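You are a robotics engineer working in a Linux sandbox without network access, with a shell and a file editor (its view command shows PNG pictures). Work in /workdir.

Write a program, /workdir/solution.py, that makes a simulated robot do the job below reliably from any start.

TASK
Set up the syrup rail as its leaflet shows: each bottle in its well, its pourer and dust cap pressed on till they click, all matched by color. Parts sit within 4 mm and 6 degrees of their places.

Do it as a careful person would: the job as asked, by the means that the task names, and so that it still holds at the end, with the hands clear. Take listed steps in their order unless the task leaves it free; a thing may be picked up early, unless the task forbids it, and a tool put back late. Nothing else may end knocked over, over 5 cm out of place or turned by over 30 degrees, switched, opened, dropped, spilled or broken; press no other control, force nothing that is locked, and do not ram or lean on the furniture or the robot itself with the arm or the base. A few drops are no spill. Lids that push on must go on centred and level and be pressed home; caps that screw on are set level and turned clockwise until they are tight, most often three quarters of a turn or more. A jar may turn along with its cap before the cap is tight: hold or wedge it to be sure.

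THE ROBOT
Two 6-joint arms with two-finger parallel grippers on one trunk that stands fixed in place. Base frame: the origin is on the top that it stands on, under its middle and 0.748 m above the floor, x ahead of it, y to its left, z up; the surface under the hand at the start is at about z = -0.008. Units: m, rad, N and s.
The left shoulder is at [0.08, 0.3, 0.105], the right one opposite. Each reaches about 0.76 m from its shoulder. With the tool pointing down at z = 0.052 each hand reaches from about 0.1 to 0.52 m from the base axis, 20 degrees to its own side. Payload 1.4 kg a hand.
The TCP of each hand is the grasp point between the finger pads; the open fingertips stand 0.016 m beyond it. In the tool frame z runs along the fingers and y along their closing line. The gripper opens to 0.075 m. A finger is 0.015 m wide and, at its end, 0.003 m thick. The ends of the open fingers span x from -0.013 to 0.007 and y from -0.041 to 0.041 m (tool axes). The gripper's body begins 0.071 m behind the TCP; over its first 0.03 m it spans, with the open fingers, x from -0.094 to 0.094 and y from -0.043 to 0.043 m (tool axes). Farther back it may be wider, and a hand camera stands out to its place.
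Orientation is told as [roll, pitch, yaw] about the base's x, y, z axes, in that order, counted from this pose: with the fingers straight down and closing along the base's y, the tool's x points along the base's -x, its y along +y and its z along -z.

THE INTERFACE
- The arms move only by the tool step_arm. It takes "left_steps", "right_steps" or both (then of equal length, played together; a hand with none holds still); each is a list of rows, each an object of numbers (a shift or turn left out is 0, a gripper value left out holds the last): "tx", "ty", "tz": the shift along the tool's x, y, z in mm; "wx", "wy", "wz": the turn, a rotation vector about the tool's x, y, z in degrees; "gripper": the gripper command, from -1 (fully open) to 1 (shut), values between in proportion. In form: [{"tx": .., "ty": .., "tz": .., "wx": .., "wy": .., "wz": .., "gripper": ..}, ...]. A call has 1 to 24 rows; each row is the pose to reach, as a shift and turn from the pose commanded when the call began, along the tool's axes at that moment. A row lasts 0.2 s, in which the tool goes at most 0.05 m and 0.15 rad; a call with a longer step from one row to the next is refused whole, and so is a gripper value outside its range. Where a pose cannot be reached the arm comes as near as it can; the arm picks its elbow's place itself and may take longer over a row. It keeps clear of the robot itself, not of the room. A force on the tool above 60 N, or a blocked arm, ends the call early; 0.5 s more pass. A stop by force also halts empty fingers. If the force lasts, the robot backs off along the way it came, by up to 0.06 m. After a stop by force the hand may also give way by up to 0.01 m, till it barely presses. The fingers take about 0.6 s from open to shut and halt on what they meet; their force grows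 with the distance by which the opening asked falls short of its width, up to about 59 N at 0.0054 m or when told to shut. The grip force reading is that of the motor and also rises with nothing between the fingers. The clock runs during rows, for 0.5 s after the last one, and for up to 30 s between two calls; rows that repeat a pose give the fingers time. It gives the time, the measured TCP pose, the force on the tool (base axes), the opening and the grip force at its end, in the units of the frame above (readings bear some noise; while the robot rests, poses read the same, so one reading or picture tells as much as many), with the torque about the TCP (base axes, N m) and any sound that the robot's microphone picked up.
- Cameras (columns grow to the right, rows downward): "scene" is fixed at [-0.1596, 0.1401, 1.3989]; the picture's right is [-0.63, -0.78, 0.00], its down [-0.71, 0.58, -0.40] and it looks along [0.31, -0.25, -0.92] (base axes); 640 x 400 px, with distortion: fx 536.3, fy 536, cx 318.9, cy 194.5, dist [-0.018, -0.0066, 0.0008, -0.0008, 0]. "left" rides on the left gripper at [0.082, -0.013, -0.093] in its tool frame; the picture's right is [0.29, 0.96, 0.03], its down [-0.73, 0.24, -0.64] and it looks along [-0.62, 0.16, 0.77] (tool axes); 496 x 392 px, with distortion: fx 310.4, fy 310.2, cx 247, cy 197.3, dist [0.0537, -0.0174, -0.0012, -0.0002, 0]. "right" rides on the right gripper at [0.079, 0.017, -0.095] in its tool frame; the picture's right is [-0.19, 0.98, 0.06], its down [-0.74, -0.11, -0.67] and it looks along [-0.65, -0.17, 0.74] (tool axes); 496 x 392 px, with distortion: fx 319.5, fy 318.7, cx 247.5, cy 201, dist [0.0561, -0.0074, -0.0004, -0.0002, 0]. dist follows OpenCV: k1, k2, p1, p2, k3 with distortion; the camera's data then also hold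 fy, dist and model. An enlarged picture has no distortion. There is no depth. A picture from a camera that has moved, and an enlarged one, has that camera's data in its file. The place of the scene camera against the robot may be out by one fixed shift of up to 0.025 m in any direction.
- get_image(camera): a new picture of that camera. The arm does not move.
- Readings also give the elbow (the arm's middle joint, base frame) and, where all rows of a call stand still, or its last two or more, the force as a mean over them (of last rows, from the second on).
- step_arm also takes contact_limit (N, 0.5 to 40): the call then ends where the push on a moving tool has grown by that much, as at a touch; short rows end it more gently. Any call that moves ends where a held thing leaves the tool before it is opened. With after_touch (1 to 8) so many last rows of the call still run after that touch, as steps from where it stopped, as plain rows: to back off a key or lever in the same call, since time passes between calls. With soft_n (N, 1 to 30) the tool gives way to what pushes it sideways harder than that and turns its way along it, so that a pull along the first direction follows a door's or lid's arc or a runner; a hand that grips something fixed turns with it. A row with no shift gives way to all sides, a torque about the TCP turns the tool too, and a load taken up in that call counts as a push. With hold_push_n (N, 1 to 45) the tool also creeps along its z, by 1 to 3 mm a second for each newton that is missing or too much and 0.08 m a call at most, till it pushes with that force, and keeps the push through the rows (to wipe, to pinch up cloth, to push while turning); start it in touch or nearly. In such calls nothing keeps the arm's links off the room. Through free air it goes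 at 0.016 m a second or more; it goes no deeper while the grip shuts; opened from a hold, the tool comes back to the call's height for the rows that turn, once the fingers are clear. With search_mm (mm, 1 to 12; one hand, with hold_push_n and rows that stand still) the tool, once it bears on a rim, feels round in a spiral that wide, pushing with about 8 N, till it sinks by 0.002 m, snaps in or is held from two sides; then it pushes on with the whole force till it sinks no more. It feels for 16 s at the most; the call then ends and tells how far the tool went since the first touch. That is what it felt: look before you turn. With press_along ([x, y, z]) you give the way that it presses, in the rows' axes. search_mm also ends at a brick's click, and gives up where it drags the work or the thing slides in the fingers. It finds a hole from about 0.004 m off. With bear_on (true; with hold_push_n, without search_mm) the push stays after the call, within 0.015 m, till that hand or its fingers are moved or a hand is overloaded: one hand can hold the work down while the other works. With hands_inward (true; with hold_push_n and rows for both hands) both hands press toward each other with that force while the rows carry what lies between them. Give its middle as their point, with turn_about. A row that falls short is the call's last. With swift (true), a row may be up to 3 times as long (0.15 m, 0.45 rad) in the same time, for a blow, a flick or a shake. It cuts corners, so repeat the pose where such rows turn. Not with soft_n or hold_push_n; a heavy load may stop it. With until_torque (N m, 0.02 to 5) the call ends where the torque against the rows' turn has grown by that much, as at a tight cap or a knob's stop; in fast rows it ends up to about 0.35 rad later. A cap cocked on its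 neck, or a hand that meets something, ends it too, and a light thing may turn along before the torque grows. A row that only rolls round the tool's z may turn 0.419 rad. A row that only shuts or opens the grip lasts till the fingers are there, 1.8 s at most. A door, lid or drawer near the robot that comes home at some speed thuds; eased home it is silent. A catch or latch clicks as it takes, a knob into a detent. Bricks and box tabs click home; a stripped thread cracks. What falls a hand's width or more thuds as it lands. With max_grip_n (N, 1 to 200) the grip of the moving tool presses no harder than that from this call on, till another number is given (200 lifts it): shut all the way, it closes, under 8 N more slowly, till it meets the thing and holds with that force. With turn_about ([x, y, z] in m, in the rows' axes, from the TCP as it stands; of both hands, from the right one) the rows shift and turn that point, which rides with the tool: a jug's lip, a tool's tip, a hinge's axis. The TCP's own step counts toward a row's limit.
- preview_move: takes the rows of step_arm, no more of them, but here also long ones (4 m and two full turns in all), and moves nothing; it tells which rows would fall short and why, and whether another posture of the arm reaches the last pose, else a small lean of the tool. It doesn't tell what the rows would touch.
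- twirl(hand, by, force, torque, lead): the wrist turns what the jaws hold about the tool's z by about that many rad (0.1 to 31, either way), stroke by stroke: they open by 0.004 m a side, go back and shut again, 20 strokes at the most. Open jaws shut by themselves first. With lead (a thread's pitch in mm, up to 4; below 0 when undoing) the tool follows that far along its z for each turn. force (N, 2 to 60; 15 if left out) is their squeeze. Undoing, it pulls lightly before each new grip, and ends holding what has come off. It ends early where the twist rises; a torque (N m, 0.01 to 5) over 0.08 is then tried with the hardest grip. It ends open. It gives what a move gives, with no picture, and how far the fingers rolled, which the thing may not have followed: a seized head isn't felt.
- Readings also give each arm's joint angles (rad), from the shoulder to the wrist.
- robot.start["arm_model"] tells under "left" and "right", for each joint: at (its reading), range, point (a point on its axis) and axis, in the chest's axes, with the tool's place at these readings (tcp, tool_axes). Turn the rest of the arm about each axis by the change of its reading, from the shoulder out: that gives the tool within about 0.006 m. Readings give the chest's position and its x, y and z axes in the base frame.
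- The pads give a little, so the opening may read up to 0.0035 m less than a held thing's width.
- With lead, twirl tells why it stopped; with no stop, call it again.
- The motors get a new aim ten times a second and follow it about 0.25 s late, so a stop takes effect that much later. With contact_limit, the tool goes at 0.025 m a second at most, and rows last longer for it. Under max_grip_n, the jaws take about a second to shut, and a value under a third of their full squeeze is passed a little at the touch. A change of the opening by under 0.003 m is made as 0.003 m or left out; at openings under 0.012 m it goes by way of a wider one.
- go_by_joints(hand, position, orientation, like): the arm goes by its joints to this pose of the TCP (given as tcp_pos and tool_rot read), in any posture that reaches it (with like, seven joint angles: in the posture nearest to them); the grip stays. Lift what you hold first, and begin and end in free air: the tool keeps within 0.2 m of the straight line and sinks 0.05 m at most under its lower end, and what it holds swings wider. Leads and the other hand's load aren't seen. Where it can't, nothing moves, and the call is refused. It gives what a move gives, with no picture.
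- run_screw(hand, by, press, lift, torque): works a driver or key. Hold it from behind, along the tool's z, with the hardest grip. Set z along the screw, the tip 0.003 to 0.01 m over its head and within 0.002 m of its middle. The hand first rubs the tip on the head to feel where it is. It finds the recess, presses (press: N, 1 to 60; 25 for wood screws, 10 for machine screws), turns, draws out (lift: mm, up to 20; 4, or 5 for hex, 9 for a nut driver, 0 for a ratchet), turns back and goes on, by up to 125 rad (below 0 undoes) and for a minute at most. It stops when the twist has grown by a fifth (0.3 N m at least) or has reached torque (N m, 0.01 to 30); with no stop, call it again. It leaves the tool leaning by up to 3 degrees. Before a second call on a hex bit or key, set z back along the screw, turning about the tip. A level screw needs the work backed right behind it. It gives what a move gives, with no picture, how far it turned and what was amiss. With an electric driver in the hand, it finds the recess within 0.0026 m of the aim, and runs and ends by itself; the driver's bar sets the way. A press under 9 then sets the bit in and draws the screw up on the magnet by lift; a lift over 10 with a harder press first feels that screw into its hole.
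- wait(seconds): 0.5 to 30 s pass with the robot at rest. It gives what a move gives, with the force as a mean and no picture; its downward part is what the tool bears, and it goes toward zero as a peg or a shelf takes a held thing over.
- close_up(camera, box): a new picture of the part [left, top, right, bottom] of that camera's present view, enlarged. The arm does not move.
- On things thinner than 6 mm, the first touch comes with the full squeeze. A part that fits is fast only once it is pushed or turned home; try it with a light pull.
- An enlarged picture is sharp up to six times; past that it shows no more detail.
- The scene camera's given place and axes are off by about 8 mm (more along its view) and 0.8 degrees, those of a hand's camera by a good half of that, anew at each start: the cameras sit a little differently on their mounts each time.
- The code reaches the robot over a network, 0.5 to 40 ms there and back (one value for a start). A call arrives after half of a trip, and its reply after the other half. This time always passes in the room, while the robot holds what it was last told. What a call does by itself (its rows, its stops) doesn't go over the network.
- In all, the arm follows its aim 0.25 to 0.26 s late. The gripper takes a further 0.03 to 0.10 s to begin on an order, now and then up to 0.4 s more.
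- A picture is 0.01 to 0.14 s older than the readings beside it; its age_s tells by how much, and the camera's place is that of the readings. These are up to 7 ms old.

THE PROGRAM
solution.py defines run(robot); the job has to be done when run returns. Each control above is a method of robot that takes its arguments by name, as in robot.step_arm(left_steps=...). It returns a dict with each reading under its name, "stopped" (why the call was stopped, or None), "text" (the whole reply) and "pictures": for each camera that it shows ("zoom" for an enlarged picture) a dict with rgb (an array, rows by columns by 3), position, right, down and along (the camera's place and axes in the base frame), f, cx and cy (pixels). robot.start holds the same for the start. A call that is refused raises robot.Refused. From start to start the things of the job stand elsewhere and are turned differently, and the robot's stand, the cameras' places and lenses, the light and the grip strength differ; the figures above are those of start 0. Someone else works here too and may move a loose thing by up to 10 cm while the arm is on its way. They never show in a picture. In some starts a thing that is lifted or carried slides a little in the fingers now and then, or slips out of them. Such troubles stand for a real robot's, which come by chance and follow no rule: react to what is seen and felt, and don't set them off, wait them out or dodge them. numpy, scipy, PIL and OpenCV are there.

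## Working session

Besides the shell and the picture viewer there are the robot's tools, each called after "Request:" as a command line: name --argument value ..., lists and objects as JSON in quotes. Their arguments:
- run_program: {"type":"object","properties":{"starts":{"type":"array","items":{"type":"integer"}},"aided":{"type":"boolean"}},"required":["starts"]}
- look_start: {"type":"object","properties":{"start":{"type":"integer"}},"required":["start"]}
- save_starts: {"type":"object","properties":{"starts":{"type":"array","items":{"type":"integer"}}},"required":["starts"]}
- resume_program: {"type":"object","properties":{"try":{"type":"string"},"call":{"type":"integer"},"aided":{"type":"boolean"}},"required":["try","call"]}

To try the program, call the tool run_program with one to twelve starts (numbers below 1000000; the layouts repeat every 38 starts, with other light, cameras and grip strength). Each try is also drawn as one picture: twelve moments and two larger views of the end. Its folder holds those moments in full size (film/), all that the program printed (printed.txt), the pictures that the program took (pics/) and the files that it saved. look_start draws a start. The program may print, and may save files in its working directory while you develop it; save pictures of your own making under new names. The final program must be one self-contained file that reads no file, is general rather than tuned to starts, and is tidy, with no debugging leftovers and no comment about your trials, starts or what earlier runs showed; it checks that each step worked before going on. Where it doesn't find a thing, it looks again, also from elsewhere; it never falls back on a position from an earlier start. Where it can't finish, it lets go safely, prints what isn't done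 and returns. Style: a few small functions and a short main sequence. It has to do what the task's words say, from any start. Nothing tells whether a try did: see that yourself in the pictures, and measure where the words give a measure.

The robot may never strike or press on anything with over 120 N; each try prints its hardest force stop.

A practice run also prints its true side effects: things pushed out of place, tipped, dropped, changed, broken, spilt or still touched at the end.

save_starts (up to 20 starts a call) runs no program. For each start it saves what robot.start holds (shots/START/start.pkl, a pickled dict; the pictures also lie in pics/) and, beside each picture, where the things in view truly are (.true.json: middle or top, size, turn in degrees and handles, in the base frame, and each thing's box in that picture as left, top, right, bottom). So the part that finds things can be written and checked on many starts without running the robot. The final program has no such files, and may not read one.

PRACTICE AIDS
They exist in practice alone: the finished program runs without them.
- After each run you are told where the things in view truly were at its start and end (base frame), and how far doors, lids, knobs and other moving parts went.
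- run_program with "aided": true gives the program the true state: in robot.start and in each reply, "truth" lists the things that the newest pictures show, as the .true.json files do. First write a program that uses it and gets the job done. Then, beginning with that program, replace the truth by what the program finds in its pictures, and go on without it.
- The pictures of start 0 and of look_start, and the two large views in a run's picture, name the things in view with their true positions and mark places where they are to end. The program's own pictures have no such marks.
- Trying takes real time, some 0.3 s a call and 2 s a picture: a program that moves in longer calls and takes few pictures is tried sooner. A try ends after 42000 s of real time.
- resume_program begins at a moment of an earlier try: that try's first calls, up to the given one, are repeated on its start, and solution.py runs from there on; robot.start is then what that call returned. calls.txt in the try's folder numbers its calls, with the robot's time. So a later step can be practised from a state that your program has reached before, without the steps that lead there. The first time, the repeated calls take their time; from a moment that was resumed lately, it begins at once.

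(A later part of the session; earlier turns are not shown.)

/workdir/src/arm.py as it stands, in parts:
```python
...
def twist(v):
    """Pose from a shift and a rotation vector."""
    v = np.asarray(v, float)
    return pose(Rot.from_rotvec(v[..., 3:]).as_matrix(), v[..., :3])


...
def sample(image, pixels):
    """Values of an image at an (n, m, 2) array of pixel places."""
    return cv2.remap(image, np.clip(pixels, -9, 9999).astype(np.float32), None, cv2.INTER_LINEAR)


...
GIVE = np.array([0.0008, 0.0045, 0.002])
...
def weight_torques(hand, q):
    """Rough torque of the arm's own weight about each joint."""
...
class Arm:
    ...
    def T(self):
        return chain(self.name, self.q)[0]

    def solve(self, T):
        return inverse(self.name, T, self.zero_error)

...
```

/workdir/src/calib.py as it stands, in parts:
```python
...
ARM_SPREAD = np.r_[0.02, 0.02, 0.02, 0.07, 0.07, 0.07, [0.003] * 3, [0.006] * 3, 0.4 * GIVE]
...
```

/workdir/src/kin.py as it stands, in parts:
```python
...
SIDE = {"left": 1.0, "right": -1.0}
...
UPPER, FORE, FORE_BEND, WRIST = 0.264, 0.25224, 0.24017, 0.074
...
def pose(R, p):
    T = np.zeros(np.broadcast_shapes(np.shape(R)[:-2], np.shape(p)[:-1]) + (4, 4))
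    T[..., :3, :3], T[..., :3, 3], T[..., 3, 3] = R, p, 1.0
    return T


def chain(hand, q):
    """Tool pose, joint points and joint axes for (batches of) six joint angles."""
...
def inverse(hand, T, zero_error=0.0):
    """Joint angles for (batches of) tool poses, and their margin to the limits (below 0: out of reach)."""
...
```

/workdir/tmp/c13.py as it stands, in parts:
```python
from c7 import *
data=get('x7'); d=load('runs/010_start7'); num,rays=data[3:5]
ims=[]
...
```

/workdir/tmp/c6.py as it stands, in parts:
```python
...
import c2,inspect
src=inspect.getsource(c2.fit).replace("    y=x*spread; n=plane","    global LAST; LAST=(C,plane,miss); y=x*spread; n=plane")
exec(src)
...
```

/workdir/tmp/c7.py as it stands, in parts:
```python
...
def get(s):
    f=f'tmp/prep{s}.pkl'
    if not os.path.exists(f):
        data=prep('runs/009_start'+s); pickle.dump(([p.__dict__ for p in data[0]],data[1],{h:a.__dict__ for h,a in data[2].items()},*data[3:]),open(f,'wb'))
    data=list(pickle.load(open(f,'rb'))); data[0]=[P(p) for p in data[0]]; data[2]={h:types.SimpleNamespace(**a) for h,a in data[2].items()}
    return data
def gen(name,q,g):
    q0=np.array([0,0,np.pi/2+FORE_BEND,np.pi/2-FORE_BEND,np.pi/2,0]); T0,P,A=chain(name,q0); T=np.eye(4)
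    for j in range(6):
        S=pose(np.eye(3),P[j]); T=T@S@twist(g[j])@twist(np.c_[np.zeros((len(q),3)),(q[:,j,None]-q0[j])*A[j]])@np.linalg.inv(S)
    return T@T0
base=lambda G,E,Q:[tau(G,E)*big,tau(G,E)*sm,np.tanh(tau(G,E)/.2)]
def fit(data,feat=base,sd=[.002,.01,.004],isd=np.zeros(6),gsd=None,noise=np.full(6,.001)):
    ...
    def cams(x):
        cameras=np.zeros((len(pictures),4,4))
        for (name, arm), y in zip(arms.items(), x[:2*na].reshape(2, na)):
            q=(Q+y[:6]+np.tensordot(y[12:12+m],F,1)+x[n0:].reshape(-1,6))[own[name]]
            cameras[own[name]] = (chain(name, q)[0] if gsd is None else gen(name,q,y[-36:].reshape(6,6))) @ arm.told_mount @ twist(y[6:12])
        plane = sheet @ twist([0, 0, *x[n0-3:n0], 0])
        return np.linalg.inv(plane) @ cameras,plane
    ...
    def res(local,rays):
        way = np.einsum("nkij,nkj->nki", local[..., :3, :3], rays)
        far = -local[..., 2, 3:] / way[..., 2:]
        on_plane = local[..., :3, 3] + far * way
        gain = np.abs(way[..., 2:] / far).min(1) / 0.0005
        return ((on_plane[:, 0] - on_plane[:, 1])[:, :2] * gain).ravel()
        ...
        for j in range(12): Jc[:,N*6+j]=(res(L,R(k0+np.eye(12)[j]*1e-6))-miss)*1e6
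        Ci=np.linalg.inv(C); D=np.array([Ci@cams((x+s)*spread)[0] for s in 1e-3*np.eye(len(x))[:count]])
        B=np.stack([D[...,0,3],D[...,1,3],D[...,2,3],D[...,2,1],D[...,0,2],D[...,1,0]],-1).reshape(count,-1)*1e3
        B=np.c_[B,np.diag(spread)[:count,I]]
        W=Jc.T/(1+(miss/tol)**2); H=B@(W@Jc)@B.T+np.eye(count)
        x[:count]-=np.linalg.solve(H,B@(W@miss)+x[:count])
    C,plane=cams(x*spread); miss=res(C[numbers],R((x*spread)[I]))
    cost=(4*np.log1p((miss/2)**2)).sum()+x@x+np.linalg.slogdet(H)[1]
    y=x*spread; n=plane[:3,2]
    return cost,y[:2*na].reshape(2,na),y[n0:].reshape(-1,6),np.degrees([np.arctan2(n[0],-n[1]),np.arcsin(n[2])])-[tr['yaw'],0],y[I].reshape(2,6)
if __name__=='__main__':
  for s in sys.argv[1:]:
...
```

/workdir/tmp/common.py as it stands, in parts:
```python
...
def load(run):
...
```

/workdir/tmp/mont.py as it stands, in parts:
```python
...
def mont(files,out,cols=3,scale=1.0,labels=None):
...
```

View /workdir/tmp/a.png

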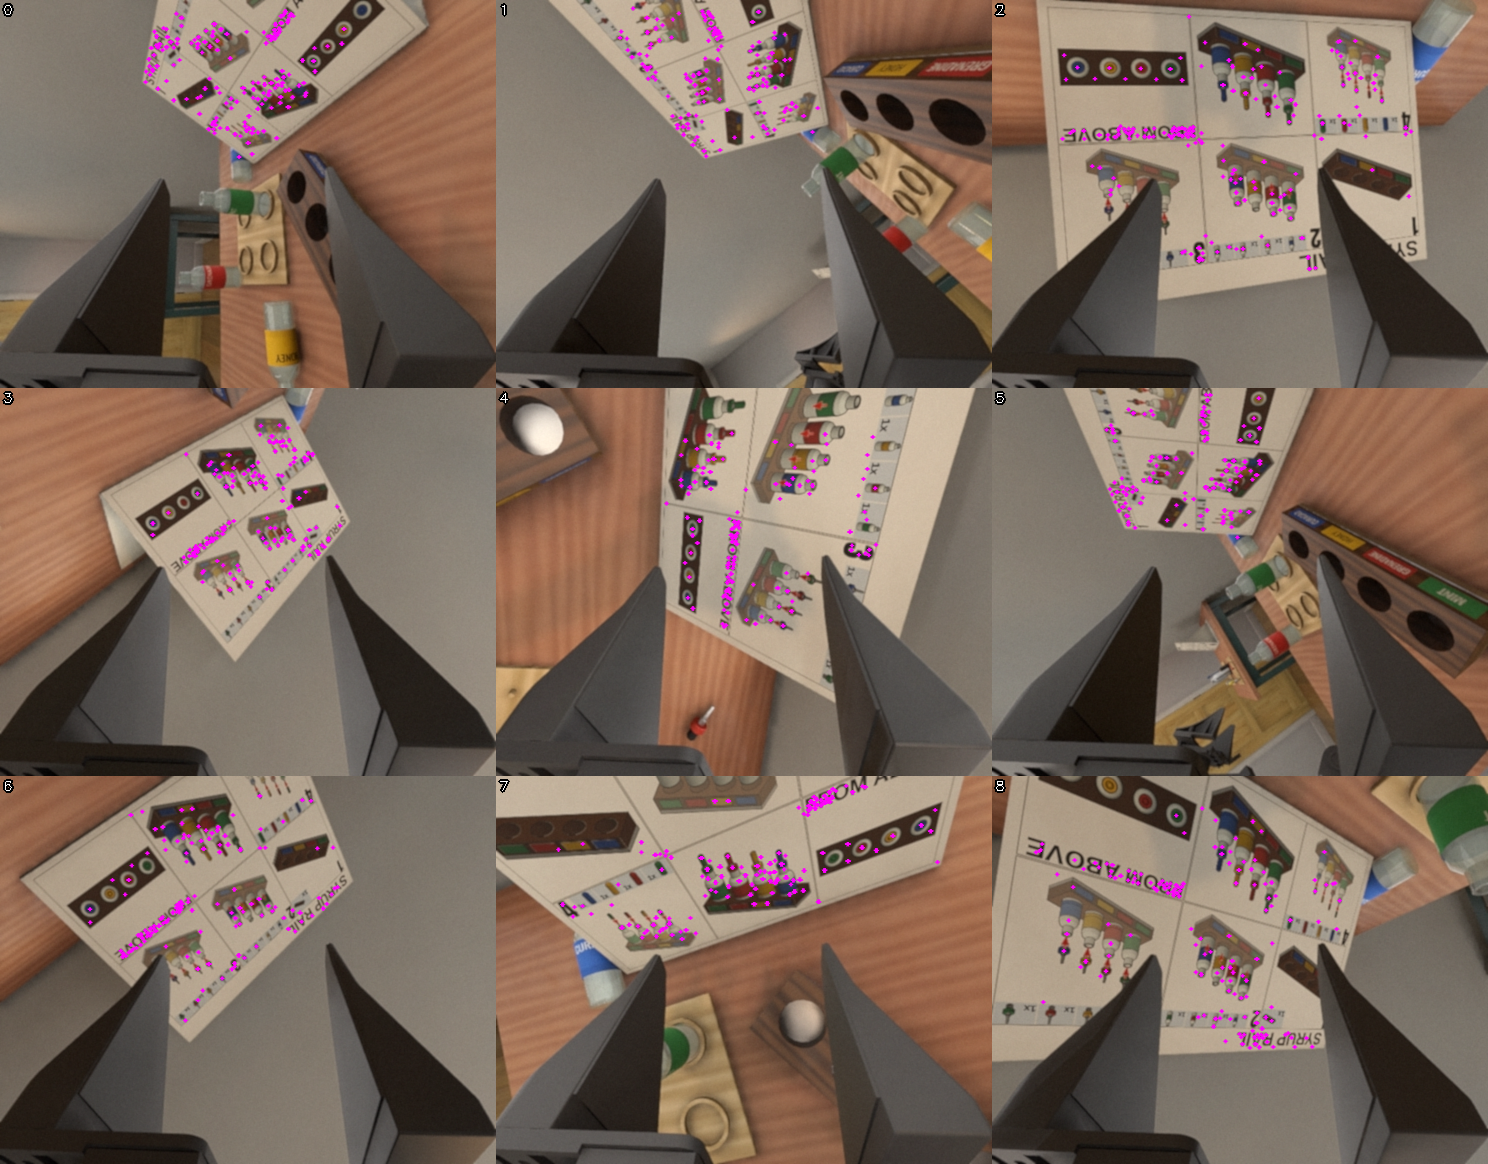

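```bash
cd /workdir && cat > tmp/c14.py <<'E'
from c7 import *
d=load('runs/010_start7'); ps=d['cal'][16:]
G=np.array([cv2.cvtColor(p.rgb,cv2.COLOR_RGB2GRAY) for p in ps]).astype(np.float32)
def edge(g,a,b):
    t=np.linspace(0,1,61); pts=np.array(a)+t[:,None]*(np.array(b)-a); n=np.array([-(b[1]-a[1]),b[0]-a[0]]); n=n/np.linalg.norm(n)
    v=sample(g,pts[None]+np.arange(-4,5)[:,None,None]*n).mean(0); dv=np.abs(np.gradient(v)); k=dv.argmax(); w=np.maximum(dv-dv[k]*.5,0)*(abs(np.arange(61)-k)<12)
    return (w@t/w.sum()-.5)*np.linalg.norm(np.array(b)-a)
E=np.array([[edge(g,*e) for e in [((160,240),(174,240)),((95,258),(105,268)),((322,230),(336,228)),((404,252),(394,262)),((460,312),(456,325)),((185,352),(185,366)),((201,378),(215,378))]] for g in G])
E-=np.median(E,0)
for i,(e,p) in enumerate(zip(E,ps)): print(i+16,e.round(1),p.width)
E
python3 tmp/c14.py
```

```text
16 [ -0.  -10.2   0.1  -0.   -1.7   0.1   6.9] 0.075
17 [-0.   0.1  0.1 -0.  -1.2  0.1 -0.3] 0.075
18 [-0.2  0.5  0.  -0.  -4.1  0.1  7.2] 0.075
19 [ 0.  -4.2 -0.  -0.   1.7  0.1 -0.2] 0.075
20 [ 0.  -0.2  0.  -0.   4.6  0.1  7.4] 0.075
21 [-0.  -7.4  0.2 -0.1 -3.1  0.  -0.2] 0.075
22 [ 0.1 -4.6  0.2  0.   5.1  0.2 -0.2] 0.075
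23 [  0.  -10.2   0.    0.   -0.2   0.1  -0.2] 0.075
24 [-0.2 -5.   0.4  0.  -2.5  0.1 -0.3] 0.075
25 [ 0.   0.1 -0.1  0.1  0.7  0.  -0.2] 0.075
26 [ 0.9 -0.2  0.3 -0.1 -3.8 -0.3 -0.3] 0.075
27 [ 0.  -0.1  0.3  0.1 -4.9 -0.1 -0.1] 0.075
28 [ 0.2  0.2  0.2  0.2 -3.4 -0.3 -0.3] 0.075
29 [-0.1  0.1  0.   0.1  6.6  0.  -0.3] 0.075
30 [ 0.1  0.1  0.2  0.1 -1.3 -0.1 -0.2] 0.075
31 [ 0.2  0.  -0.   0.1 -0.7  0.2 -0.3] 0.075
32 [ 0.   0.2  0.2 -0.   2.1 -0.  -0.2] 0.075
33 [0.1 0.2 0.1 0.1 2.4 0.  0.1] 0.075
34 [-0.  -0.1  0.3  0.1 -0.2 -0.3 -0.4] 0.075
35 [ 0.   0.4  0.3  0.   5.9 -0.4  7.1] 0.075
36 [ 0.1 -0.7  0.3  0.5  5.4 -0.3  6.9] 0.075
37 [ 0.   0.1  0.   0.1  2.4 -0.2 -0.2] 0.075
38 [-0.   0.4 -0.   0.  -1.9  0.1 -0.3] 0.075
39 [-0.1 -0.8 -0.4 -0.   0.2  0.2  7.2] 0.075
40 [-0.2 -1.  -0.2 -0.1  1.5  0.2  7. ] 0.075
41 [-0.2 -0.  -0.9 -0.1  5.9  0.1  7.1] 0.075
42 [-0.1  0.2  0.1 -0.2  2.8 -0.2  6.5] 0.075
43 [-0.2  0.3 -5.7 -0.3  2.1 -0.1  7.1] 0.075
44 [-0.4  0.2 -5.6 -0.3  1.  -0.3  7.1] 0.075
45 [-0.3  0.1 -0.2  0.  -0.5 -0.   7.9] 0.075
46 [-0.3  0.1 -0.4 -0.1  0.3 -0.2  7. ] 0.075
47 [-0.3 -0.2 -0.2 -0.2  1.2 -0.   7.6] 0.075
48 [-0.  -0.1 -0.9 -0.1 -4.1  0.2 -0.3] 0.075
49 [ 0.2 -0.1 -0.   0.  -3.9  0.2 -0.3] 0.075
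50 [ 0.  -0.5 -4.6 -0.1 -2.3  0.1 -0.5] 0.075
51 [ 0.2  0.1 -0.4  0.8  5.1 -0.6  8.3] 0.075
52 [ 0.   0.1 -4.7  0.8 -2.1 -0.1  6.9] 0.075
53 [-0.3 -0.  -1.3 -0.2  2.5 -0.5  0.1] 0.075
54 [-0.4 -0.  -0.6 -0.2 -1.4 -0.3  6.8] 0.075
55 [ 0.1  0.  -0.5  1.  -0.8 -0.3  7.2] 0.075
```

```bash
cd /workdir && cat > tmp/c15.py <<'E'
from c7 import *
import c7,inspect
src=inspect.getsource(c7.fit).replace("    y=x*spread; n=plane","    global LAST; LAST=(C,plane,miss); y=x*spread; n=plane")
exec(src)
ims=[]
for s in sys.argv[1:]:
    data=get(s); num,rays=data[3:5]
    c,y,n,yl,k=fit(data,noise=np.full(6,.01)); L=LAST[0][num]
    w=np.einsum("nkij,nkj->nki",L[...,:3,:3],rays); o=L[...,:3,3]
    A=np.eye(3)-w[...,None]*w[...,None,:]; X=np.linalg.solve(A.sum(1),(A@o[...,None]).sum(1))[...,0]
    ok=(w[:,0]*w[:,1]).sum(1)<.9; X=X[ok]
    im=np.full((400,600,3),255,np.uint8)
    for p in X:
        v=np.clip(p[2]/.002,-1,1); cv2.circle(im,(int(300+p[0]*1200),int(200-p[1]*1200)),3,(int(128-127*v),int(128-128*abs(v)),int(128+127*v)),-1)
    ims.append(im); print(s,np.percentile(X[:,2]*1e3,[5,25,50,75,95]),y[:,6:12]*1e3)
mont(ims,'tmp/a.png',2)
E
python3 tmp/c15.py x7 x3
```

```text
x7 [-0.73 -0.21 -0.    0.22  0.77] [[-4.28  1.44  2.51 -0.9  -7.32 -4.4 ]
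 [ 4.65  0.45  4.35 -0.26  1.23 -1.58]]
x3 [-0.59 -0.17  0.    0.17  0.57] [[-4.77  1.21  1.53 -9.28 -0.61  3.29]
 [ 1.18 -1.4  -4.37  4.53  0.53 -0.64]]
```

```bash
cd /workdir && cat > tmp/c16.py <<'E'
from c7 import *
import c7,inspect
src=inspect.getsource(c7.fit).replace("    y=x*spread; n=plane","    global LAST; LAST=(B,W@Jc,W@miss,x,n0,spread); y=x*spread; n=plane")
exec(src)
for s in sys.argv[1:]:
    data=get(s); ps=data[0]; N=len(ps)
    c,y,n,yl,k=fit(data,noise=np.full(6,.004)); B,Hc,gc,x,n0,spread=LAST
    z=B.T@x  # total correction; cost(z')=(z'-z)'Hc(z'-z)+2 gc (z'-z)
    b=Hc@z-gc; Bq=B[n0:]/.004
    B0=np.r_[B[:n0],Bq*.0005]
    Q=np.array([p.reading for p in ps]); E=np.array([p.command-p.reading for p in ps]); G=np.array([weight_torques(p.hand,p.reading) for p in ps])
    K=[chain(p.hand,p.reading) for p in ps]; T=np.array([k[0] for k in K]); J=np.array([np.r_[np.cross(k[2],k[0][:3,3]-k[1]).T,k[2].T] for k in K]); Ji=np.linalg.inv(J)
    dirs={f'J{j+1}':np.tile(np.eye(6)[j],(N,1)) for j in range(6)}
    for j,nm in enumerate('x y z rx ry rz'.split()):
        dirs['w'+nm]=Ji[:,:,j]; dirs['t'+nm]=np.einsum('nij,nj->ni',Ji[:,:,j//3*3:j//3*3+3],T[:,:3,j%3])
    dQ=np.r_[Q[:1]*0,np.diff(Q,axis=0)]
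    sc={'1':np.ones(N),'t':np.arange(N)/N}
    for j in range(6):
        sc.update({f'q{j+1}':Q[:,j],f'cos{j+1}':np.cos(Q[:,j]-Q[:,j].mean()),f'E{j+1}':E[:,j],f'sE{j+1}':np.tanh(E[:,j]/.003),f'G{j+1}':G[:,j],f'sG{j+1}':np.tanh(G[:,j]/.05),f'd{j+1}':dQ[:,j],f'sd{j+1}':np.sign(dQ[:,j])})
    for j in range(3):
        sc['p%d'%j]=T[:,j,3]
        for k in range(3): sc['R%d%d'%(j,k)]=T[:,j,k]
    rad=np.array([np.hypot(*(k[1][4]-k[1][0])[:2]) for k in K]); sc['rad']=rad; sc['1/rad']=1/rad; sc['1/bend']=1/np.sin(Q[:,2]-FORE_BEND)
    names=[];F=[]
    for h in SIDE:
        m=np.array([p.hand==h for p in ps])
        for a,D in dirs.items():
            for k,v in sc.items():
                if k!='1':
                    if v[m].std()<1e-9: continue
                    v=(v-v[m].mean())/v[m].std()
                names.append((h[0],a,k)); F.append((D*(v*m)[:,None]).ravel()*.005)
    F=np.array(F)@Bq; print(s)
    for it in range(8):
        Hi=np.linalg.inv(B0@Hc@B0.T+np.eye(len(B0))); HB=Hc@B0.T; H2=Hc-HB@Hi@HB.T; b2=b-HB@Hi@(B0@b)
        d=((F@H2)*F).sum(1)+1; g=F@b2; gain=g*g/d; o=np.argsort(-gain)[:4]
        print('  ',[(*names[i],int(gain[i]),round(float(g[i]/d[i]*5),1)) for i in o]); B0=np.r_[B0,F[o[:1]]]
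E
(python3 tmp/c16.py x7 7 9 > tmp/o1.txt 2>&1 & python3 tmp/c16.py x3 27 6 > tmp/o2.txt 2>&1; wait); cat tmp/o1.txt tmp/o2.txt | tr -d "'"
```

```text
x7
   [(r, wx, sG2, 2218, 1.4), (r, tz, sG2, 1795, 1.1), (r, wx, cos2, 1755, 1.2), (r, wx, 1/rad, 1716, -1.5)]
   [(r, tz, E6, 1534, 0.9), (r, tz, E1, 1414, 0.9), (r, wx, E1, 1308, 1.0), (r, tz, sE6, 1241, 0.8)]
   [(r, wx, 1, 1115, 10.0), (r, wrz, d5, 931, 3.2), (r, wx, 1/bend, 798, -0.9), (r, wrz, d1, 791, 3.0)]
   [(r, tz, d1, 831, -0.7), (r, tz, d5, 815, -0.7), (r, wrz, d5, 780, 2.9), (r, wx, E1, 763, 0.8)]
   [(r, tz, sE1, 1561, 1.0), (r, tz, E1, 1476, 1.0), (r, wx, sE1, 1460, 1.0), (r, wx, E1, 1384, 1.1)]
   [(r, tx, 1/bend, 503, 0.8), (r, wx, sG4, 469, 0.7), (r, wrz, q1, 380, 2.3), (r, wx, 1/bend, 380, -0.6)]
   [(r, wx, sG4, 526, 0.7), (r, wrz, q1, 354, 2.2), (r, wrz, q5, 348, 2.2), (r, wrz, R02, 336, 2.1)]
   [(r, wrz, q1, 479, 2.6), (r, wrz, q5, 426, 2.4), (r, J1, q1, 342, 2.2), (r, J1, q5, 340, 2.2)]
7
   [(r, wy, q1, 3848, -3.1), (r, wy, G5, 3558, 3.1), (r, wy, q5, 3297, -2.9), (r, wx, p0, 3189, 2.6)]
   [(r, wz, q2, 1218, 3.1), (r, wz, G2, 1175, 3.0), (r, wx, 1, 1169, 12.6), (r, wz, rad, 1086, 2.7)]
   [(r, wx, cos1, 639, 1.1), (r, wrz, 1, 595, 10.2), (r, wx, p1, 554, 1.0), (r, J1, cos5, 520, -3.1)]
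   [(r, wx, 1, 580, 9.6), (r, wy, cos5, 370, -0.9), (r, wx, cos5, 369, -1.5), (r, wx, sG4, 339, -0.8)]
   [(r, wx, sG4, 421, -0.9), (r, tz, d3, 372, -0.7), (r, wry, 1, 369, -10.4), (r, tz, E4, 367, 0.6)]
   [(r, tz, d3, 331, -0.7), (r, tz, E4, 330, 0.6), (r, wx, R21, 313, 0.8), (r, wx, G6, 313, -0.8)]
   [(r, J5, q5, 353, -4.4), (r, wx, R21, 340, 0.8), (r, wx, G6, 340, -0.8), (r, J5, sG5, 314, 4.2)]
   [(r, wz, cos1, 318, -1.1), (r, J3, cos5, 302, 3.0), (r, wz, cos5, 239, -0.9), (r, wx, R21, 238, 0.7)]
9
   [(r, wx, 1/rad, 1525, 1.3), (r, tz, 1/rad, 1509, 1.4), (r, wx, q1, 1243, 0.8), (r, wx, E4, 1213, -0.9)]
   [(r, tz, q1, 608, 0.6), (r, wx, q1, 607, 0.6), (r, tz, sG5, 528, -0.6), (r, wx, sG5, 507, -0.6)]
   [(r, tz, E1, 447, -0.7), (r, wx, E1, 423, -0.6), (r, tz, G5, 390, 1.7), (r, wx, E6, 378, -0.6)]
   [(l, wy, 1, 358, -4.3), (l, wz, 1, 340, 5.8), (r, wz, 1, 302, -5.7), (r, tz, G5, 262, 1.4)]
   [(r, tz, G5, 232, 1.3), (r, wrz, cos2, 218, -2.3), (r, wrz, q2, 215, -2.0), (r, wrz, sG2, 208, -2.3)]
   [(r, trz, d6, 173, 2.0), (r, wrx, d6, 170, 2.0), (r, J6, d6, 160, 1.8), (r, tz, 1, 129, -6.3)]
   [(r, wrz, sG2, 115, -1.8), (r, tz, sE1, 115, 0.6), (r, tz, E6, 114, -0.5), (l, J1, sd1, 107, -1.4)]
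   [(r, tz, sE1, 113, 0.6), (l, J1, sd1, 107, -1.4), (r, tz, E6, 96, -0.5), (l, trz, q1, 94, 1.6)]
x3
   [(l, wry, 1, 914, -13.8), (r, wry, 1, 778, 11.4), (l, wry, q5, 544, -6.1), (l, wry, q1, 533, -6.0)]
   [(r, J2, sG2, 471, 3.2), (l, wy, 1, 283, -3.2), (l, wz, p0, 270, 1.2), (r, wy, 1, 241, 2.9)]
   [(l, wz, p0, 279, 1.3), (l, wz, sd2, 207, 1.1), (l, wy, 1, 205, -2.7), (r, wry, 1, 192, 7.1)]
   [(r, J1, sd1, 177, -1.4), (r, J1, sd5, 153, -1.4), (l, wx, p2, 151, -0.8), (l, wy, 1, 113, -2.1)]
   [(r, J5, G5, 181, 2.3), (r, J5, q5, 173, -2.2), (r, J5, q1, 168, -2.2), (l, wx, p2, 159, -0.8)]
   [(l, wx, p2, 138, -0.7), (l, ty, R20, 98, 0.5), (l, wx, p1, 91, -0.5), (r, wrz, 1, 88, -2.4)]
   [(r, wrz, 1, 96, -2.6), (l, wz, 1, 93, 3.3), (r, wz, 1, 87, -3.3), (l, wy, 1, 80, -1.8)]
   [(l, wz, 1, 51, 2.6), (r, wz, 1, 47, -2.5), (l, J1, sd1, 47, -1.3), (l, J1, sd5, 47, -1.3)]
27
   [(r, trz, q5, 1102, -6.7), (r, trz, q1, 1040, -6.5), (r, J6, q5, 999, -6.6), (r, trz, G5, 987, 6.2)]
   [(r, wx, sG2, 480, 0.9), (r, try, sG2, 442, 3.2), (r, tz, sG2, 419, 0.8), (r, tz, cos4, 360, -0.5)]
   [(r, tz, d1, 493, -0.8), (r, wx, d1, 470, -0.8), (r, tz, d5, 337, -0.6), (r, J4, d1, 315, 2.8)]
   [(r, try, sG2, 222, 2.4), (r, wry, G4, 217, 2.7), (r, tx, sG2, 189, 0.9), (l, wrx, 1, 186, -7.5)]
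   [(l, wrx, 1, 206, -7.9), (r, wry, G4, 197, 2.6), (r, wrx, 1, 181, 7.4), (r, wry, cos5, 149, 2.2)]
   [(r, wry, G4, 163, 2.3), (r, wry, cos5, 140, 2.2), (r, tx, sG2, 120, 0.7), (r, J3, G3, 97, 1.7)]
   [(r, tz, sd4, 124, -0.5), (r, tz, q3, 102, 0.4), (r, tz, sE4, 99, -0.4), (r, tx, sG2, 99, 0.6)]
   [(l, wz, R02, 57, 0.6), (l, wz, q5, 53, 0.6), (r, tx, sG2, 52, 0.5), (l, wy, p2, 51, 0.4)]
6
   [(r, wy, 1, 668, -4.7), (l, wy, 1, 601, 4.5), (r, wrz, 1, 417, 7.4), (r, wz, q2, 250, -1.5)]
   [(r, J5, q1, 186, -2.8), (r, J5, G5, 166, 2.9), (r, J5, q5, 166, -2.7), (r, wrz, R02, 158, 2.0)]
   [(r, wrz, 1, 104, 4.0), (r, tz, p1, 101, 0.4), (l, J5, G5, 84, 1.9), (r, wrz, R22, 83, 1.6)]
   [(l, J5, G5, 99, 2.1), (l, J5, q5, 91, -2.0), (l, J5, q1, 88, -1.9), (l, J5, sG5, 87, 1.8)]
   [(r, trx, R22, 61, 1.1), (r, wrx, sG2, 55, 0.7), (l, J1, sd1, 51, -1.1), (r, trx, sG2, 50, -0.8)]
   [(l, J1, sd1, 51, -1.1), (r, wrz, sE4, 45, -1.1), (r, wrz, sd4, 42, -1.0), (r, wrz, E4, 41, -1.0)]
   [(r, wrz, sE4, 45, -1.1), (l, wrz, R02, 43, -1.0), (r, wrz, sd4, 42, -1.0), (r, wrz, E4, 41, -1.0)]
   [(l, wrz, R02, 42, -0.9), (l, wrz, q5, 38, -1.0), (l, wrz, p1, 34, 0.8), (l, wrz, q1, 34, -0.9)]
```

```bash
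cd /workdir && cat > tmp/c17.py <<'E'
from c7 import *
import c7,inspect
src=inspect.getsource(c7.fit)
a=src.index("            q=(Q+y[:6]"); b=src.index("        plane = sheet")
src=src[:a]+'''            i=own[name]; g=y[-36:].reshape(6,6); Tr=chain(name,Q[i])[0]
            if MODE=='BX': q=inverse(name,twist(g[0])@Tr@twist(g[1]))[0]
            else:
                q=Q[i]
                for _ in range(2): q=inverse(name,Tr@np.linalg.inv(gen(name,q,g))@chain(name,q)[0])[0]
            q=q+(y[:6]+np.tensordot(y[12:12+m],F,1)+x[n0:].reshape(-1,6))[i]
            cameras[i]=chain(name,q)[0]@arm.told_mount@twist(y[6:12])
'''+src[b:]
exec(src)
for s in sys.argv[1:]:
    data=get(s)
    for k in('none','B','X','BX','len'):
        g=np.zeros((6,6)); MODE='BX'
        if 'B' in k: g[0]=[.01]*3+[.02]*3
        if 'X' in k: g[1]=[.01]*3+[.04]*3
        if k=='len': g[:,:3]=.004; MODE='gen'
        c,y,n,yl,_=fit(data,gsd=g); print(s,k,'%.0f'%c,n.std(0)*1e3,abs(n).max().round(4),yl,y[:,12:15].ravel()*1e3)
        if k=='BX': print(np.c_[y[:,15:27]*1e3,np.degrees(y[:,:6]),y[:,6:12]*1e3].round(1))
E
(python3 tmp/c17.py x7 7 9 > tmp/o1.txt 2>&1 & python3 tmp/c17.py x3 27 6 > tmp/o2.txt 2>&1; wait); cat tmp/o1.txt tmp/o2.txt | tr -d "'"
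```

```text
x7 none 20259 [2.65 3.41 1.59 2.99 1.88 2.27] 0.0139 [-1.41 30.56] [0.72 2.95 1.59 0.71 1.77 4.28]
x7 B 30980 [2.5  3.32 1.74 2.   1.54 2.21] 0.0148 [-0.09 29.07] [ 0.43  3.5   2.43  0.53 -0.16  4.04]
x7 X 20146 [2.58 3.54 1.76 3.   1.76 2.38] 0.0146 [-1.36 30.72] [0.74 4.03 1.89 0.98 2.27 3.8 ]
x7 BX 19665 [2.56 3.51 1.81 2.59 1.71 2.43] 0.015 [ 1.24 29.37] [ 0.7   3.8   2.46  0.64 -0.41  3.92]
[[-11.8  -7.2  20.1   1.5 -24.   19.9  -4.5  -2.1   6.9  12.9   4.8 -19.9  -0.4  -0.1  -0.3   1.9  -0.6   3.8  -2.8   1.8  -5.   -8.1   1.2   2.3]
 [  7.1  -6.8  13.8  -3.7 -22.1   9.4   0.3  -3.    3.3  -2.4  -0.7   9.2   0.1  -0.2  -1.1   7.   -0.8   1.2   6.3   1.4   0.6  -0.4  -3.8  -6.6]]
x7 len 108107 [4.96 6.05 8.46 6.85 4.52 5.44] 0.0292 [ 1.52 30.86] [ 0.76 -1.57 -1.77 -1.1   6.43  6.82]
7 none 15916 [2.61 3.76 1.77 3.55 2.22 2.72] 0.0149 [-0.98 30.6 ] [0.77 4.54 1.81 1.07 8.62 0.46]
7 B 15142 [2.58 3.66 1.37 3.21 1.75 1.85] 0.0136 [ 1.05 32.25] [ 0.66  5.3   2.22  1.55  4.27 -2.12]
7 X 15622 [2.55 3.61 1.78 3.74 2.04 1.98] 0.0154 [-1.01 30.72] [ 0.68  5.04  2.34  1.57  8.46 -0.37]
7 BX 14975 [2.61 3.55 1.33 3.23 1.75 1.84] 0.0136 [ 1.93 32.35] [ 0.58  5.13  2.49  1.63  4.53 -2.1 ]
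[[-13.6   4.1  26.1  23.   24.   24.8  -7.3  -3.4   3.9  10.8   1.6 -18.6  -0.4  -0.    0.    1.7  -0.6   3.7  -0.8  -2.3  -2.7  -4.9   0.5   0.4]
 [  5.3   2.3  15.9  11.4  25.4  13.3  -2.2  -2.2  -3.5   8.7 -26.2   9.    0.4   0.1  -1.4   7.   -1.    1.3   5.1  -1.1   5.2  24.8   3.1  -2.9]]
7 len 68631 [2.88 2.51 1.86 2.83 2.02 1.76] 0.0083 [-1.52 30.62] [ 0.92  4.91  3.35  1.05  5.65 -0.39]
9 none 13373 [1.45 2.58 0.94 2.87 1.03 1.56] 0.0159 [-0.66 30.81] [0.5  1.84 1.72 0.78 3.2  2.01]
9 B 16402 [1.38 2.58 1.16 2.63 1.15 1.64] 0.0148 [-0.54 30.72] [0.48 2.96 2.   0.46 0.62 1.96]
9 X 13194 [1.41 2.63 1.38 2.79 1.29 1.77] 0.0154 [-0.69 30.82] [0.48 1.92 1.76 0.78 3.43 1.82]
9 BX 15170 [1.53 2.46 0.79 2.55 1.01 1.83] 0.0127 [-2.15 26.02] [0.73 4.8  1.72 1.11 4.89 1.5 ]
[[ 48.7 -23.3 -11.8 -49.8 -78.9 -36.5   8.9   6.8   9.   -9.3   5.1   1.7  -1.5   0.5  -0.2  -2.2  -0.1  -1.1  -8.7   9.    3.   -1.3 -13.6  -8.3]
 [ 45.8 -22.2  -8.8 -48.2 -73.6  22.8  -3.4  -3.1 -25.9  26.4  14.   -6.7  -1.6  -0.6   1.   -3.1   0.5  -1.6  -4.4 -22.2  13.4  -7.   21.1  16.6]]
9 len 12148 [1.32 0.82 0.71 0.83 1.38 1.1 ] 0.0061 [-1.27 31.14] [0.37 2.06 2.11 1.16 6.35 2.09]
x3 none 13686 [1.68 1.83 1.13 1.23 1.18 1.77] 0.006 [ 1.1  30.44] [ 0.94 -0.35  1.1   0.91  5.41  3.09]
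x3 B 13188 [1.26 1.44 0.75 0.99 0.74 0.76] 0.0061 [ 0.02 29.53] [0.39 2.9  2.26 0.75 2.2  2.28]
x3 X 13486 [1.45 1.72 1.01 1.24 1.07 1.18] 0.006 [ 1.15 30.54] [0.71 0.74 1.75 1.08 5.64 2.83]
x3 BX 13140 [1.23 1.41 0.74 0.95 0.74 0.69] 0.006 [-0.07 29.61] [0.38 2.84 2.35 0.8  2.46 2.36]
[[ 14.8  -4.2   5.4 -12.  -29.2  -3.6  -3.4  -1.4  -0.    0.5  -9.5   8.1  -0.9   0.6  -0.3   1.8  -0.8  -1.3  -3.    0.5  -0.9  -1.1   0.6   2.6]
 [  2.   -3.3   8.4 -12.6  -9.    3.1   4.1   0.2  -4.1  -3.5   2.7   1.5   0.1  -0.7  -0.8  -1.5   0.    0.3   2.5  -0.7   1.    0.5  -1.   -2.4]]
x3 len 13851 [1.63 1.6  1.13 1.   1.04 1.29] 0.0059 [ 4.71 30.38] [ 0.5  -0.65  1.54  0.78  3.61  2.9 ]
27 none 10300 [1.83 1.69 1.19 2.22 1.53 2.38] 0.0077 [-0.92 31.08] [ 0.55  3.91  2.21  0.43 -1.55  3.03]
27 B 9809 [1.29 1.7  0.85 2.27 0.87 1.23] 0.0098 [ 0.34 29.37] [ 0.66  3.49  2.49  0.9  -0.57  3.18]
27 X 10266 [1.76 1.69 1.09 2.13 1.57 2.35] 0.0073 [-0.93 31.01] [ 0.43  3.88  2.78  0.33 -1.54  2.89]
27 BX 38103 [1.26 1.36 1.07 2.   1.28 1.5 ] 0.0076 [ 3.07 30.42] [0.14 2.18 3.85 0.83 0.88 3.05]
[[-20.   -0.4  34.1   8.   -0.3  40.3  -6.4  -6.8 -11.9 -12.9 -10.9  15.1  -0.9   0.   -0.    2.7   0.3  -1.8   6.2 -10.6   6.7  11.   -4.7  -8.5]
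 [  1.7   4.4  33.3  17.6 -18.7  28.4   0.3  -0.8   1.  -10.   -6.1  -3.3   1.4   0.4   0.1   4.7  -0.5  -0.7   3.3   0.6   1.6  -0.7 -11.8 -13. ]]
27 len 25671 [1.7  1.37 0.93 1.34 1.07 1.48] 0.0056 [-0.74 31.46] [ 0.67  4.93  2.32  0.5  -1.05  3.67]
6 none 9504 [1.36 1.01 1.21 1.15 1.31 1.26] 0.0048 [-0.05 30.84] [0.58 3.25 2.45 0.88 6.57 1.36]
6 B 9029 [1.01 0.73 0.47 0.62 0.9  0.88] 0.0039 [ 0.41 29.45] [0.69 3.55 2.34 0.75 5.1  1.88]
6 X 9496 [1.29 0.93 1.17 1.01 1.23 1.24] 0.0044 [-0.04 30.86] [0.59 3.16 2.29 0.89 6.23 1.68]
6 BX 9967 [1.01 0.67 0.55 0.61 0.81 0.91] 0.0036 [ 0.05 29.41] [0.73 3.82 2.29 0.68 4.96 2.  ]
[[  8.2  -3.1  14.   -4.1 -27.    3.   -3.6   0.5   1.    6.7  -4.7  28.5  -0.5   0.1   0.1   2.2  -2.2  -2.7   4.6   0.5   2.7  -3.1  -2.9  -5.4]
 [ 10.3  -9.8  11.7 -10.  -27.    2.5  -0.6  -3.5   2.1   2.3  -4.9  20.1  -0.4   0.3  -0.2   3.5  -1.9   3.1   4.7   2.5  -6.5   5.5   1.1  -2.3]]
6 len 9701 [1.08 0.67 0.53 0.76 1.04 0.89] 0.004 [ 0.84 31.04] [0.78 4.82 2.3  0.89 6.89 1.82]
```

```bash
cd /workdir && cat > tmp/c18.py <<'E'
from c7 import *
import c7,inspect
src=inspect.getsource(c7.fit).replace("    y=x*spread; n=plane","    global LAST; LAST=(C,plane,(W@Jc)[:-12,:-12],(W@miss)[:-12]); y=x*spread; n=plane")
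exec(src)
def free(s):
    f=f'tmp/free{s}.pkl'; data=get(s)
    if not os.path.exists(f):
        c,y,n,yl,k=fit(data,noise=np.full(6,.005)); pickle.dump((LAST,y),open(f,'wb'))
    return data,*pickle.load(open(f,'rb'))
def tw(v):
    v=np.asarray(v,float); return twist(v.reshape(-1,6)).reshape(v.shape[:-1]+(4,4))
def inv(T):
    R=np.swapaxes(T[...,:3,:3],-1,-2); return pose(R,-(R@T[...,:3,3:])[...,0])
def lg(D): return np.stack([D[...,0,3],D[...,1,3],D[...,2,3],(D[...,2,1]-D[...,1,2])/2,(D[...,0,2]-D[...,2,0])/2,(D[...,1,0]-D[...,0,1])/2],-1)
q0=np.array([0,0,np.pi/2+FORE_BEND,np.pi/2-FORE_BEND+FORE_BEND*0,np.pi/2,0])
def genb(name,q,g):
    T0,P,A=chain(name,q0); T=np.eye(4)
    for j in range(6):
        S=pose(np.eye(3),P[j]); K=np.cross(np.eye(3),A[j]); a=(q[...,j]-q0[j])[...,None,None]
        R=np.eye(3)+np.sin(a)*K+(1-np.cos(a))*(K@K)
        T=T@((S@tw(g[:,j]))[:,None]@pose(R,-R@P[j]))
    return T@T0@tw(g[:,6])[:,None]
def mfit(F,gsd,mode='inv',nz=(.0003,.001),extra=None,esd=[],its=8):
    data,(C,plane,Hc,gc),y0=F; ps=data[0]; N=len(ps)
    S=np.tile(np.repeat(nz,3),N); w,V=np.linalg.eigh(S[:,None]*Hc*S); k=w>1e-5
    Wh=(V[:,k]*np.sqrt(w[k]/(1+w[k]))).T/S; off=(V[:,k].T@(S*gc))/w[k]*np.sqrt(w[k]/(1+w[k]))
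    Q=np.array([p.reading for p in ps]); E=np.array([p.command-p.reading for p in ps]); G=np.array([weight_torques(p.hand,p.reading) for p in ps])
    Ft=np.array(base(G,E,Q)+(extra(G,E,Q) if extra else [])); gi=np.flatnonzero(gsd); m=len(Ft)
    A=np.r_[ARM_SPREAD[:12],.0004,.003,.002,esd,gsd.ravel()[gi]]; na=len(A); A0=np.r_[np.zeros(12),GIVE,np.zeros(na-15)]
    own={h:np.array([p.hand==h for p in ps]) for h in SIDE}
    def cam(h,y):
        i=own[h]; g=np.zeros((len(y),42)); g[:,gi]=y[:,12+m:]; g=g.reshape(-1,7,6); d=y[:,None,:6]+np.tensordot(y[:,12:12+m],Ft[:,i],1)
        if mode=='inv':
            q=Q[i][None]; Tr=chain(h,q)[0]
            for _ in range(3): q=inverse(h,Tr@inv(genb(h,q,g))@chain(h,q)[0])[0]
            T=chain(h,q+d)[0]
        else: T=genb(h,Q[i]+d,g)
        return T@(data[2][h].told_mount@tw(y[:,6:12]))[:,None]
    x=np.r_[np.concatenate([np.r_[y[:12],A0[12:]]-A0 for y in y0])/np.r_[A,A],0,0,0]
    def ev(x,jac):
        pl=lambda v:inv(plane@twist([0,0,*v*.1,0])); r=np.zeros((N,6)); J=np.zeros((len(x),N,6))
        for n,h in enumerate(SIDE):
            xs=x[n*na:n*na+na]+np.r_[np.zeros((1,na)),1e-4*np.eye(na)][:None if jac else 1]; c=cam(h,xs*A+A0); Ci=inv(C[own[h]])
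            e=lg(Ci@pl(x[-3:])@c); r[own[h]]=e[0]
            if jac:
                J[n*na:n*na+na,own[h]]=(e[1:]-e[0])*1e4
                for j in range(3): J[j-3,own[h]]=(lg(Ci@pl(x[-3:]+1e-5*np.eye(3)[j])@c[0])-e[0])*1e5
        return Wh@r.ravel()+off,Wh@J.reshape(len(x),-1).T
    for it in range(its):
        r,J=ev(x,1); H=J.T@J+np.eye(len(x)); c0=r@r+x@x
        for lam in(0,1,10,100,1000):
            x2=x-np.linalg.solve(H+lam*np.eye(len(x)),J.T@r+x); r2=ev(x2,0)[0]
            if r2@r2+x2@x2<c0: x=x2;r=r2;break
    n=(plane@twist([0,0,*x[-3:]*.1,0]))[:3,2]
    return (r@r,x@x,r@r+x@x+np.linalg.slogdet(H)[1]),x[:-3].reshape(2,na)*A+A0,np.degrees([np.arctan2(n[0],-n[1]),np.arcsin(n[2])])-[data[5]['yaw'],0]
def gs(t=0,r=0,rows=slice(0,7)):
    g=np.zeros((7,6)); g[rows]=[t]*3+[r]*3; return g
if __name__=='__main__':
  for s in sys.argv[1:]:
    F=free(s)
    for nm,g,mode in[('none',gs(),'fwd'),('fwd all',gs(.003,.01),'fwd'),('inv len',gs(.003),'inv'),('inv rot',gs(0,.01),'inv'),('inv all',gs(.003,.01),'inv')]:
        c,y,yl=mfit(F,g,mode); print(s,nm,len(F[0][0])*6,np.round(c),yl,y[:,12:15].ravel()*1e3)
E
(time python3 tmp/c18.py x7 7 9 16 > tmp/o1.txt 2>&1 & python3 tmp/c18.py x3 27 6 19 > tmp/o2.txt 2>&1; wait); cat tmp/o1.txt tmp/o2.txt | tr -d "'"
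```

```text
x7 none 336 [3260.   22. 3523.] [-1.38 30.53] [0.61 3.15 2.06 0.47 1.25 3.78]
x7 fwd all 336 [2300.   53. 2766.] [-1.25 30.57] [ 0.61  3.66  2.42  0.38 -1.17  3.19]
x7 inv len 336 [2787.   39. 3161.] [-0.94 30.7 ] [0.73 4.63 2.42 0.48 0.76 3.5 ]
x7 inv rot 336 [2594.   49. 2996.] [-1.7  30.95] [ 0.69  3.55  2.3   0.43 -0.08  3.3 ]
x7 inv all 336 [2258.   58. 2745.] [-0.95 30.45] [ 0.64  3.77  2.42  0.42 -0.52  3.25]
7 none 264 [2860.   20. 3117.] [-1.17 30.56] [0.77 3.32 2.32 0.89 7.01 1.25]
7 fwd all 264 [1644.   45. 2099.] [-0.93 30.5 ] [0.76 3.67 2.64 0.84 2.24 0.39]
7 inv len 264 [1726.   56. 2112.] [-0.6  30.81] [0.83 5.12 2.79 1.07 5.16 0.02]
7 inv rot 264 [1878.   94. 2320.] [-2.01 32.3 ] [0.81 3.18 2.44 0.98 3.86 0.02]
7 inv all 264 [1465.   60. 1948.] [-1.04 31.55] [0.76 3.73 2.63 1.04 3.91 0.26]
9 none 264 [1043.   14. 1293.] [-0.7  30.86] [0.39 2.11 2.06 1.01 4.2  2.63]
9 fwd all 264 [ 672.   16. 1088.] [-0.74 30.84] [0.38 1.85 2.48 0.81 1.9  2.47]
9 inv len 264 [ 770.   17. 1107.] [-0.51 30.87] [0.37 1.93 2.18 0.93 3.71 2.52]
9 inv rot 264 [ 757.   29. 1127.] [-0.57 30.55] [0.32 2.   2.47 0.76 1.96 2.75]
9 inv all 264 [ 655.   18. 1083.] [-0.44 30.55] [0.39 1.89 2.46 0.85 2.2  2.48]
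16 none 264 [1392.   20. 1649.] [ 1.96 31.14] [0.76 4.76 2.5  1.05 2.16 1.63]
16 fwd all 264 [ 885.   20. 1311.] [ 1.64 30.97] [0.62 3.18 1.96 0.98 2.21 2.4 ]
16 inv len 264 [ 969.   40. 1339.] [ 0.65 31.2 ] [0.8  4.46 2.17 0.75 0.88 1.96]
16 inv rot 264 [ 943.   38. 1331.] [ 1.78 30.14] [0.58 2.83 1.96 1.32 4.34 2.09]
16 inv all 264 [ 792.   32. 1247.] [ 1.35 30.28] [0.62 3.07 1.97 0.93 2.78 2.48]
x3 none 336 [1345.   18. 1606.] [ 1.07 30.43] [0.33 0.31 1.49 0.91 4.2  3.26]
x3 fwd all 336 [ 661.   14. 1091.] [ 1.12 30.53] [0.42 3.16 2.26 0.71 1.24 2.74]
x3 inv len 336 [ 921.   51. 1308.] [ 1.14 30.45] [0.22 1.01 1.81 0.88 3.62 2.94]
x3 inv rot 336 [ 679.   23. 1055.] [ 1.44 29.93] [0.39 3.11 2.32 0.73 1.06 2.72]
x3 inv all 336 [ 641.   16. 1082.] [ 0.72 30.36] [0.42 3.15 2.31 0.72 1.37 2.76]
27 none 264 [1159.   11. 1406.] [-1.03 31.14] [ 0.44  3.77  2.83  0.41 -0.75  2.92]
27 fwd all 264 [566.  12. 985.] [-0.95 30.98] [0.38 2.7  3.23 0.61 1.35 3.28]
27 inv len 264 [ 817.   24. 1175.] [-1.4  31.27] [0.57 4.25 2.68 0.47 0.73 3.12]
27 inv rot 264 [580.  27. 955.] [-1.44 32.13] [0.28 3.48 3.26 0.56 1.49 3.4 ]
27 inv all 264 [481.  21. 923.] [-0.71 31.47] [0.39 2.95 3.3  0.64 2.13 3.44]
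6 none 264 [662.  20. 919.] [-0.02 30.82] [0.74 2.54 2.37 0.89 4.68 1.84]
6 fwd all 264 [258.  13. 681.] [-0.02 30.85] [0.66 2.88 2.29 0.69 3.47 2.07]
6 inv len 264 [345.  33. 707.] [ 0.49 30.99] [0.75 4.15 2.26 0.71 4.96 2.04]
6 inv rot 264 [450.  38. 836.] [-0.   30.98] [0.69 2.28 2.37 0.74 3.56 2.21]
6 inv all 264 [215.  31. 668.] [ 0.65 30.6 ] [0.68 3.13 2.2  0.6  3.   2.33]
19 none 264 [721.  26. 984.] [-1.6  31.01] [ 0.69 -1.09  2.1   0.85  4.07  2.74]
19 fwd all 264 [377.  15. 800.] [-1.36 30.95] [0.84 1.21 2.66 0.56 3.14 2.53]
19 inv len 264 [454.  33. 808.] [-0.85 31.19] [0.8  0.95 2.4  0.6  4.41 2.61]
19 inv rot 264 [428.  25. 798.] [-1.7  31.23] [0.84 0.92 2.69 0.71 3.07 2.48]
19 inv all 264 [367.  21. 801.] [-1.04 31.04] [0.84 1.26 2.67 0.54 3.39 2.52]
real	0m8.825s
user	0m8.481s
sys	0m0.256s
```

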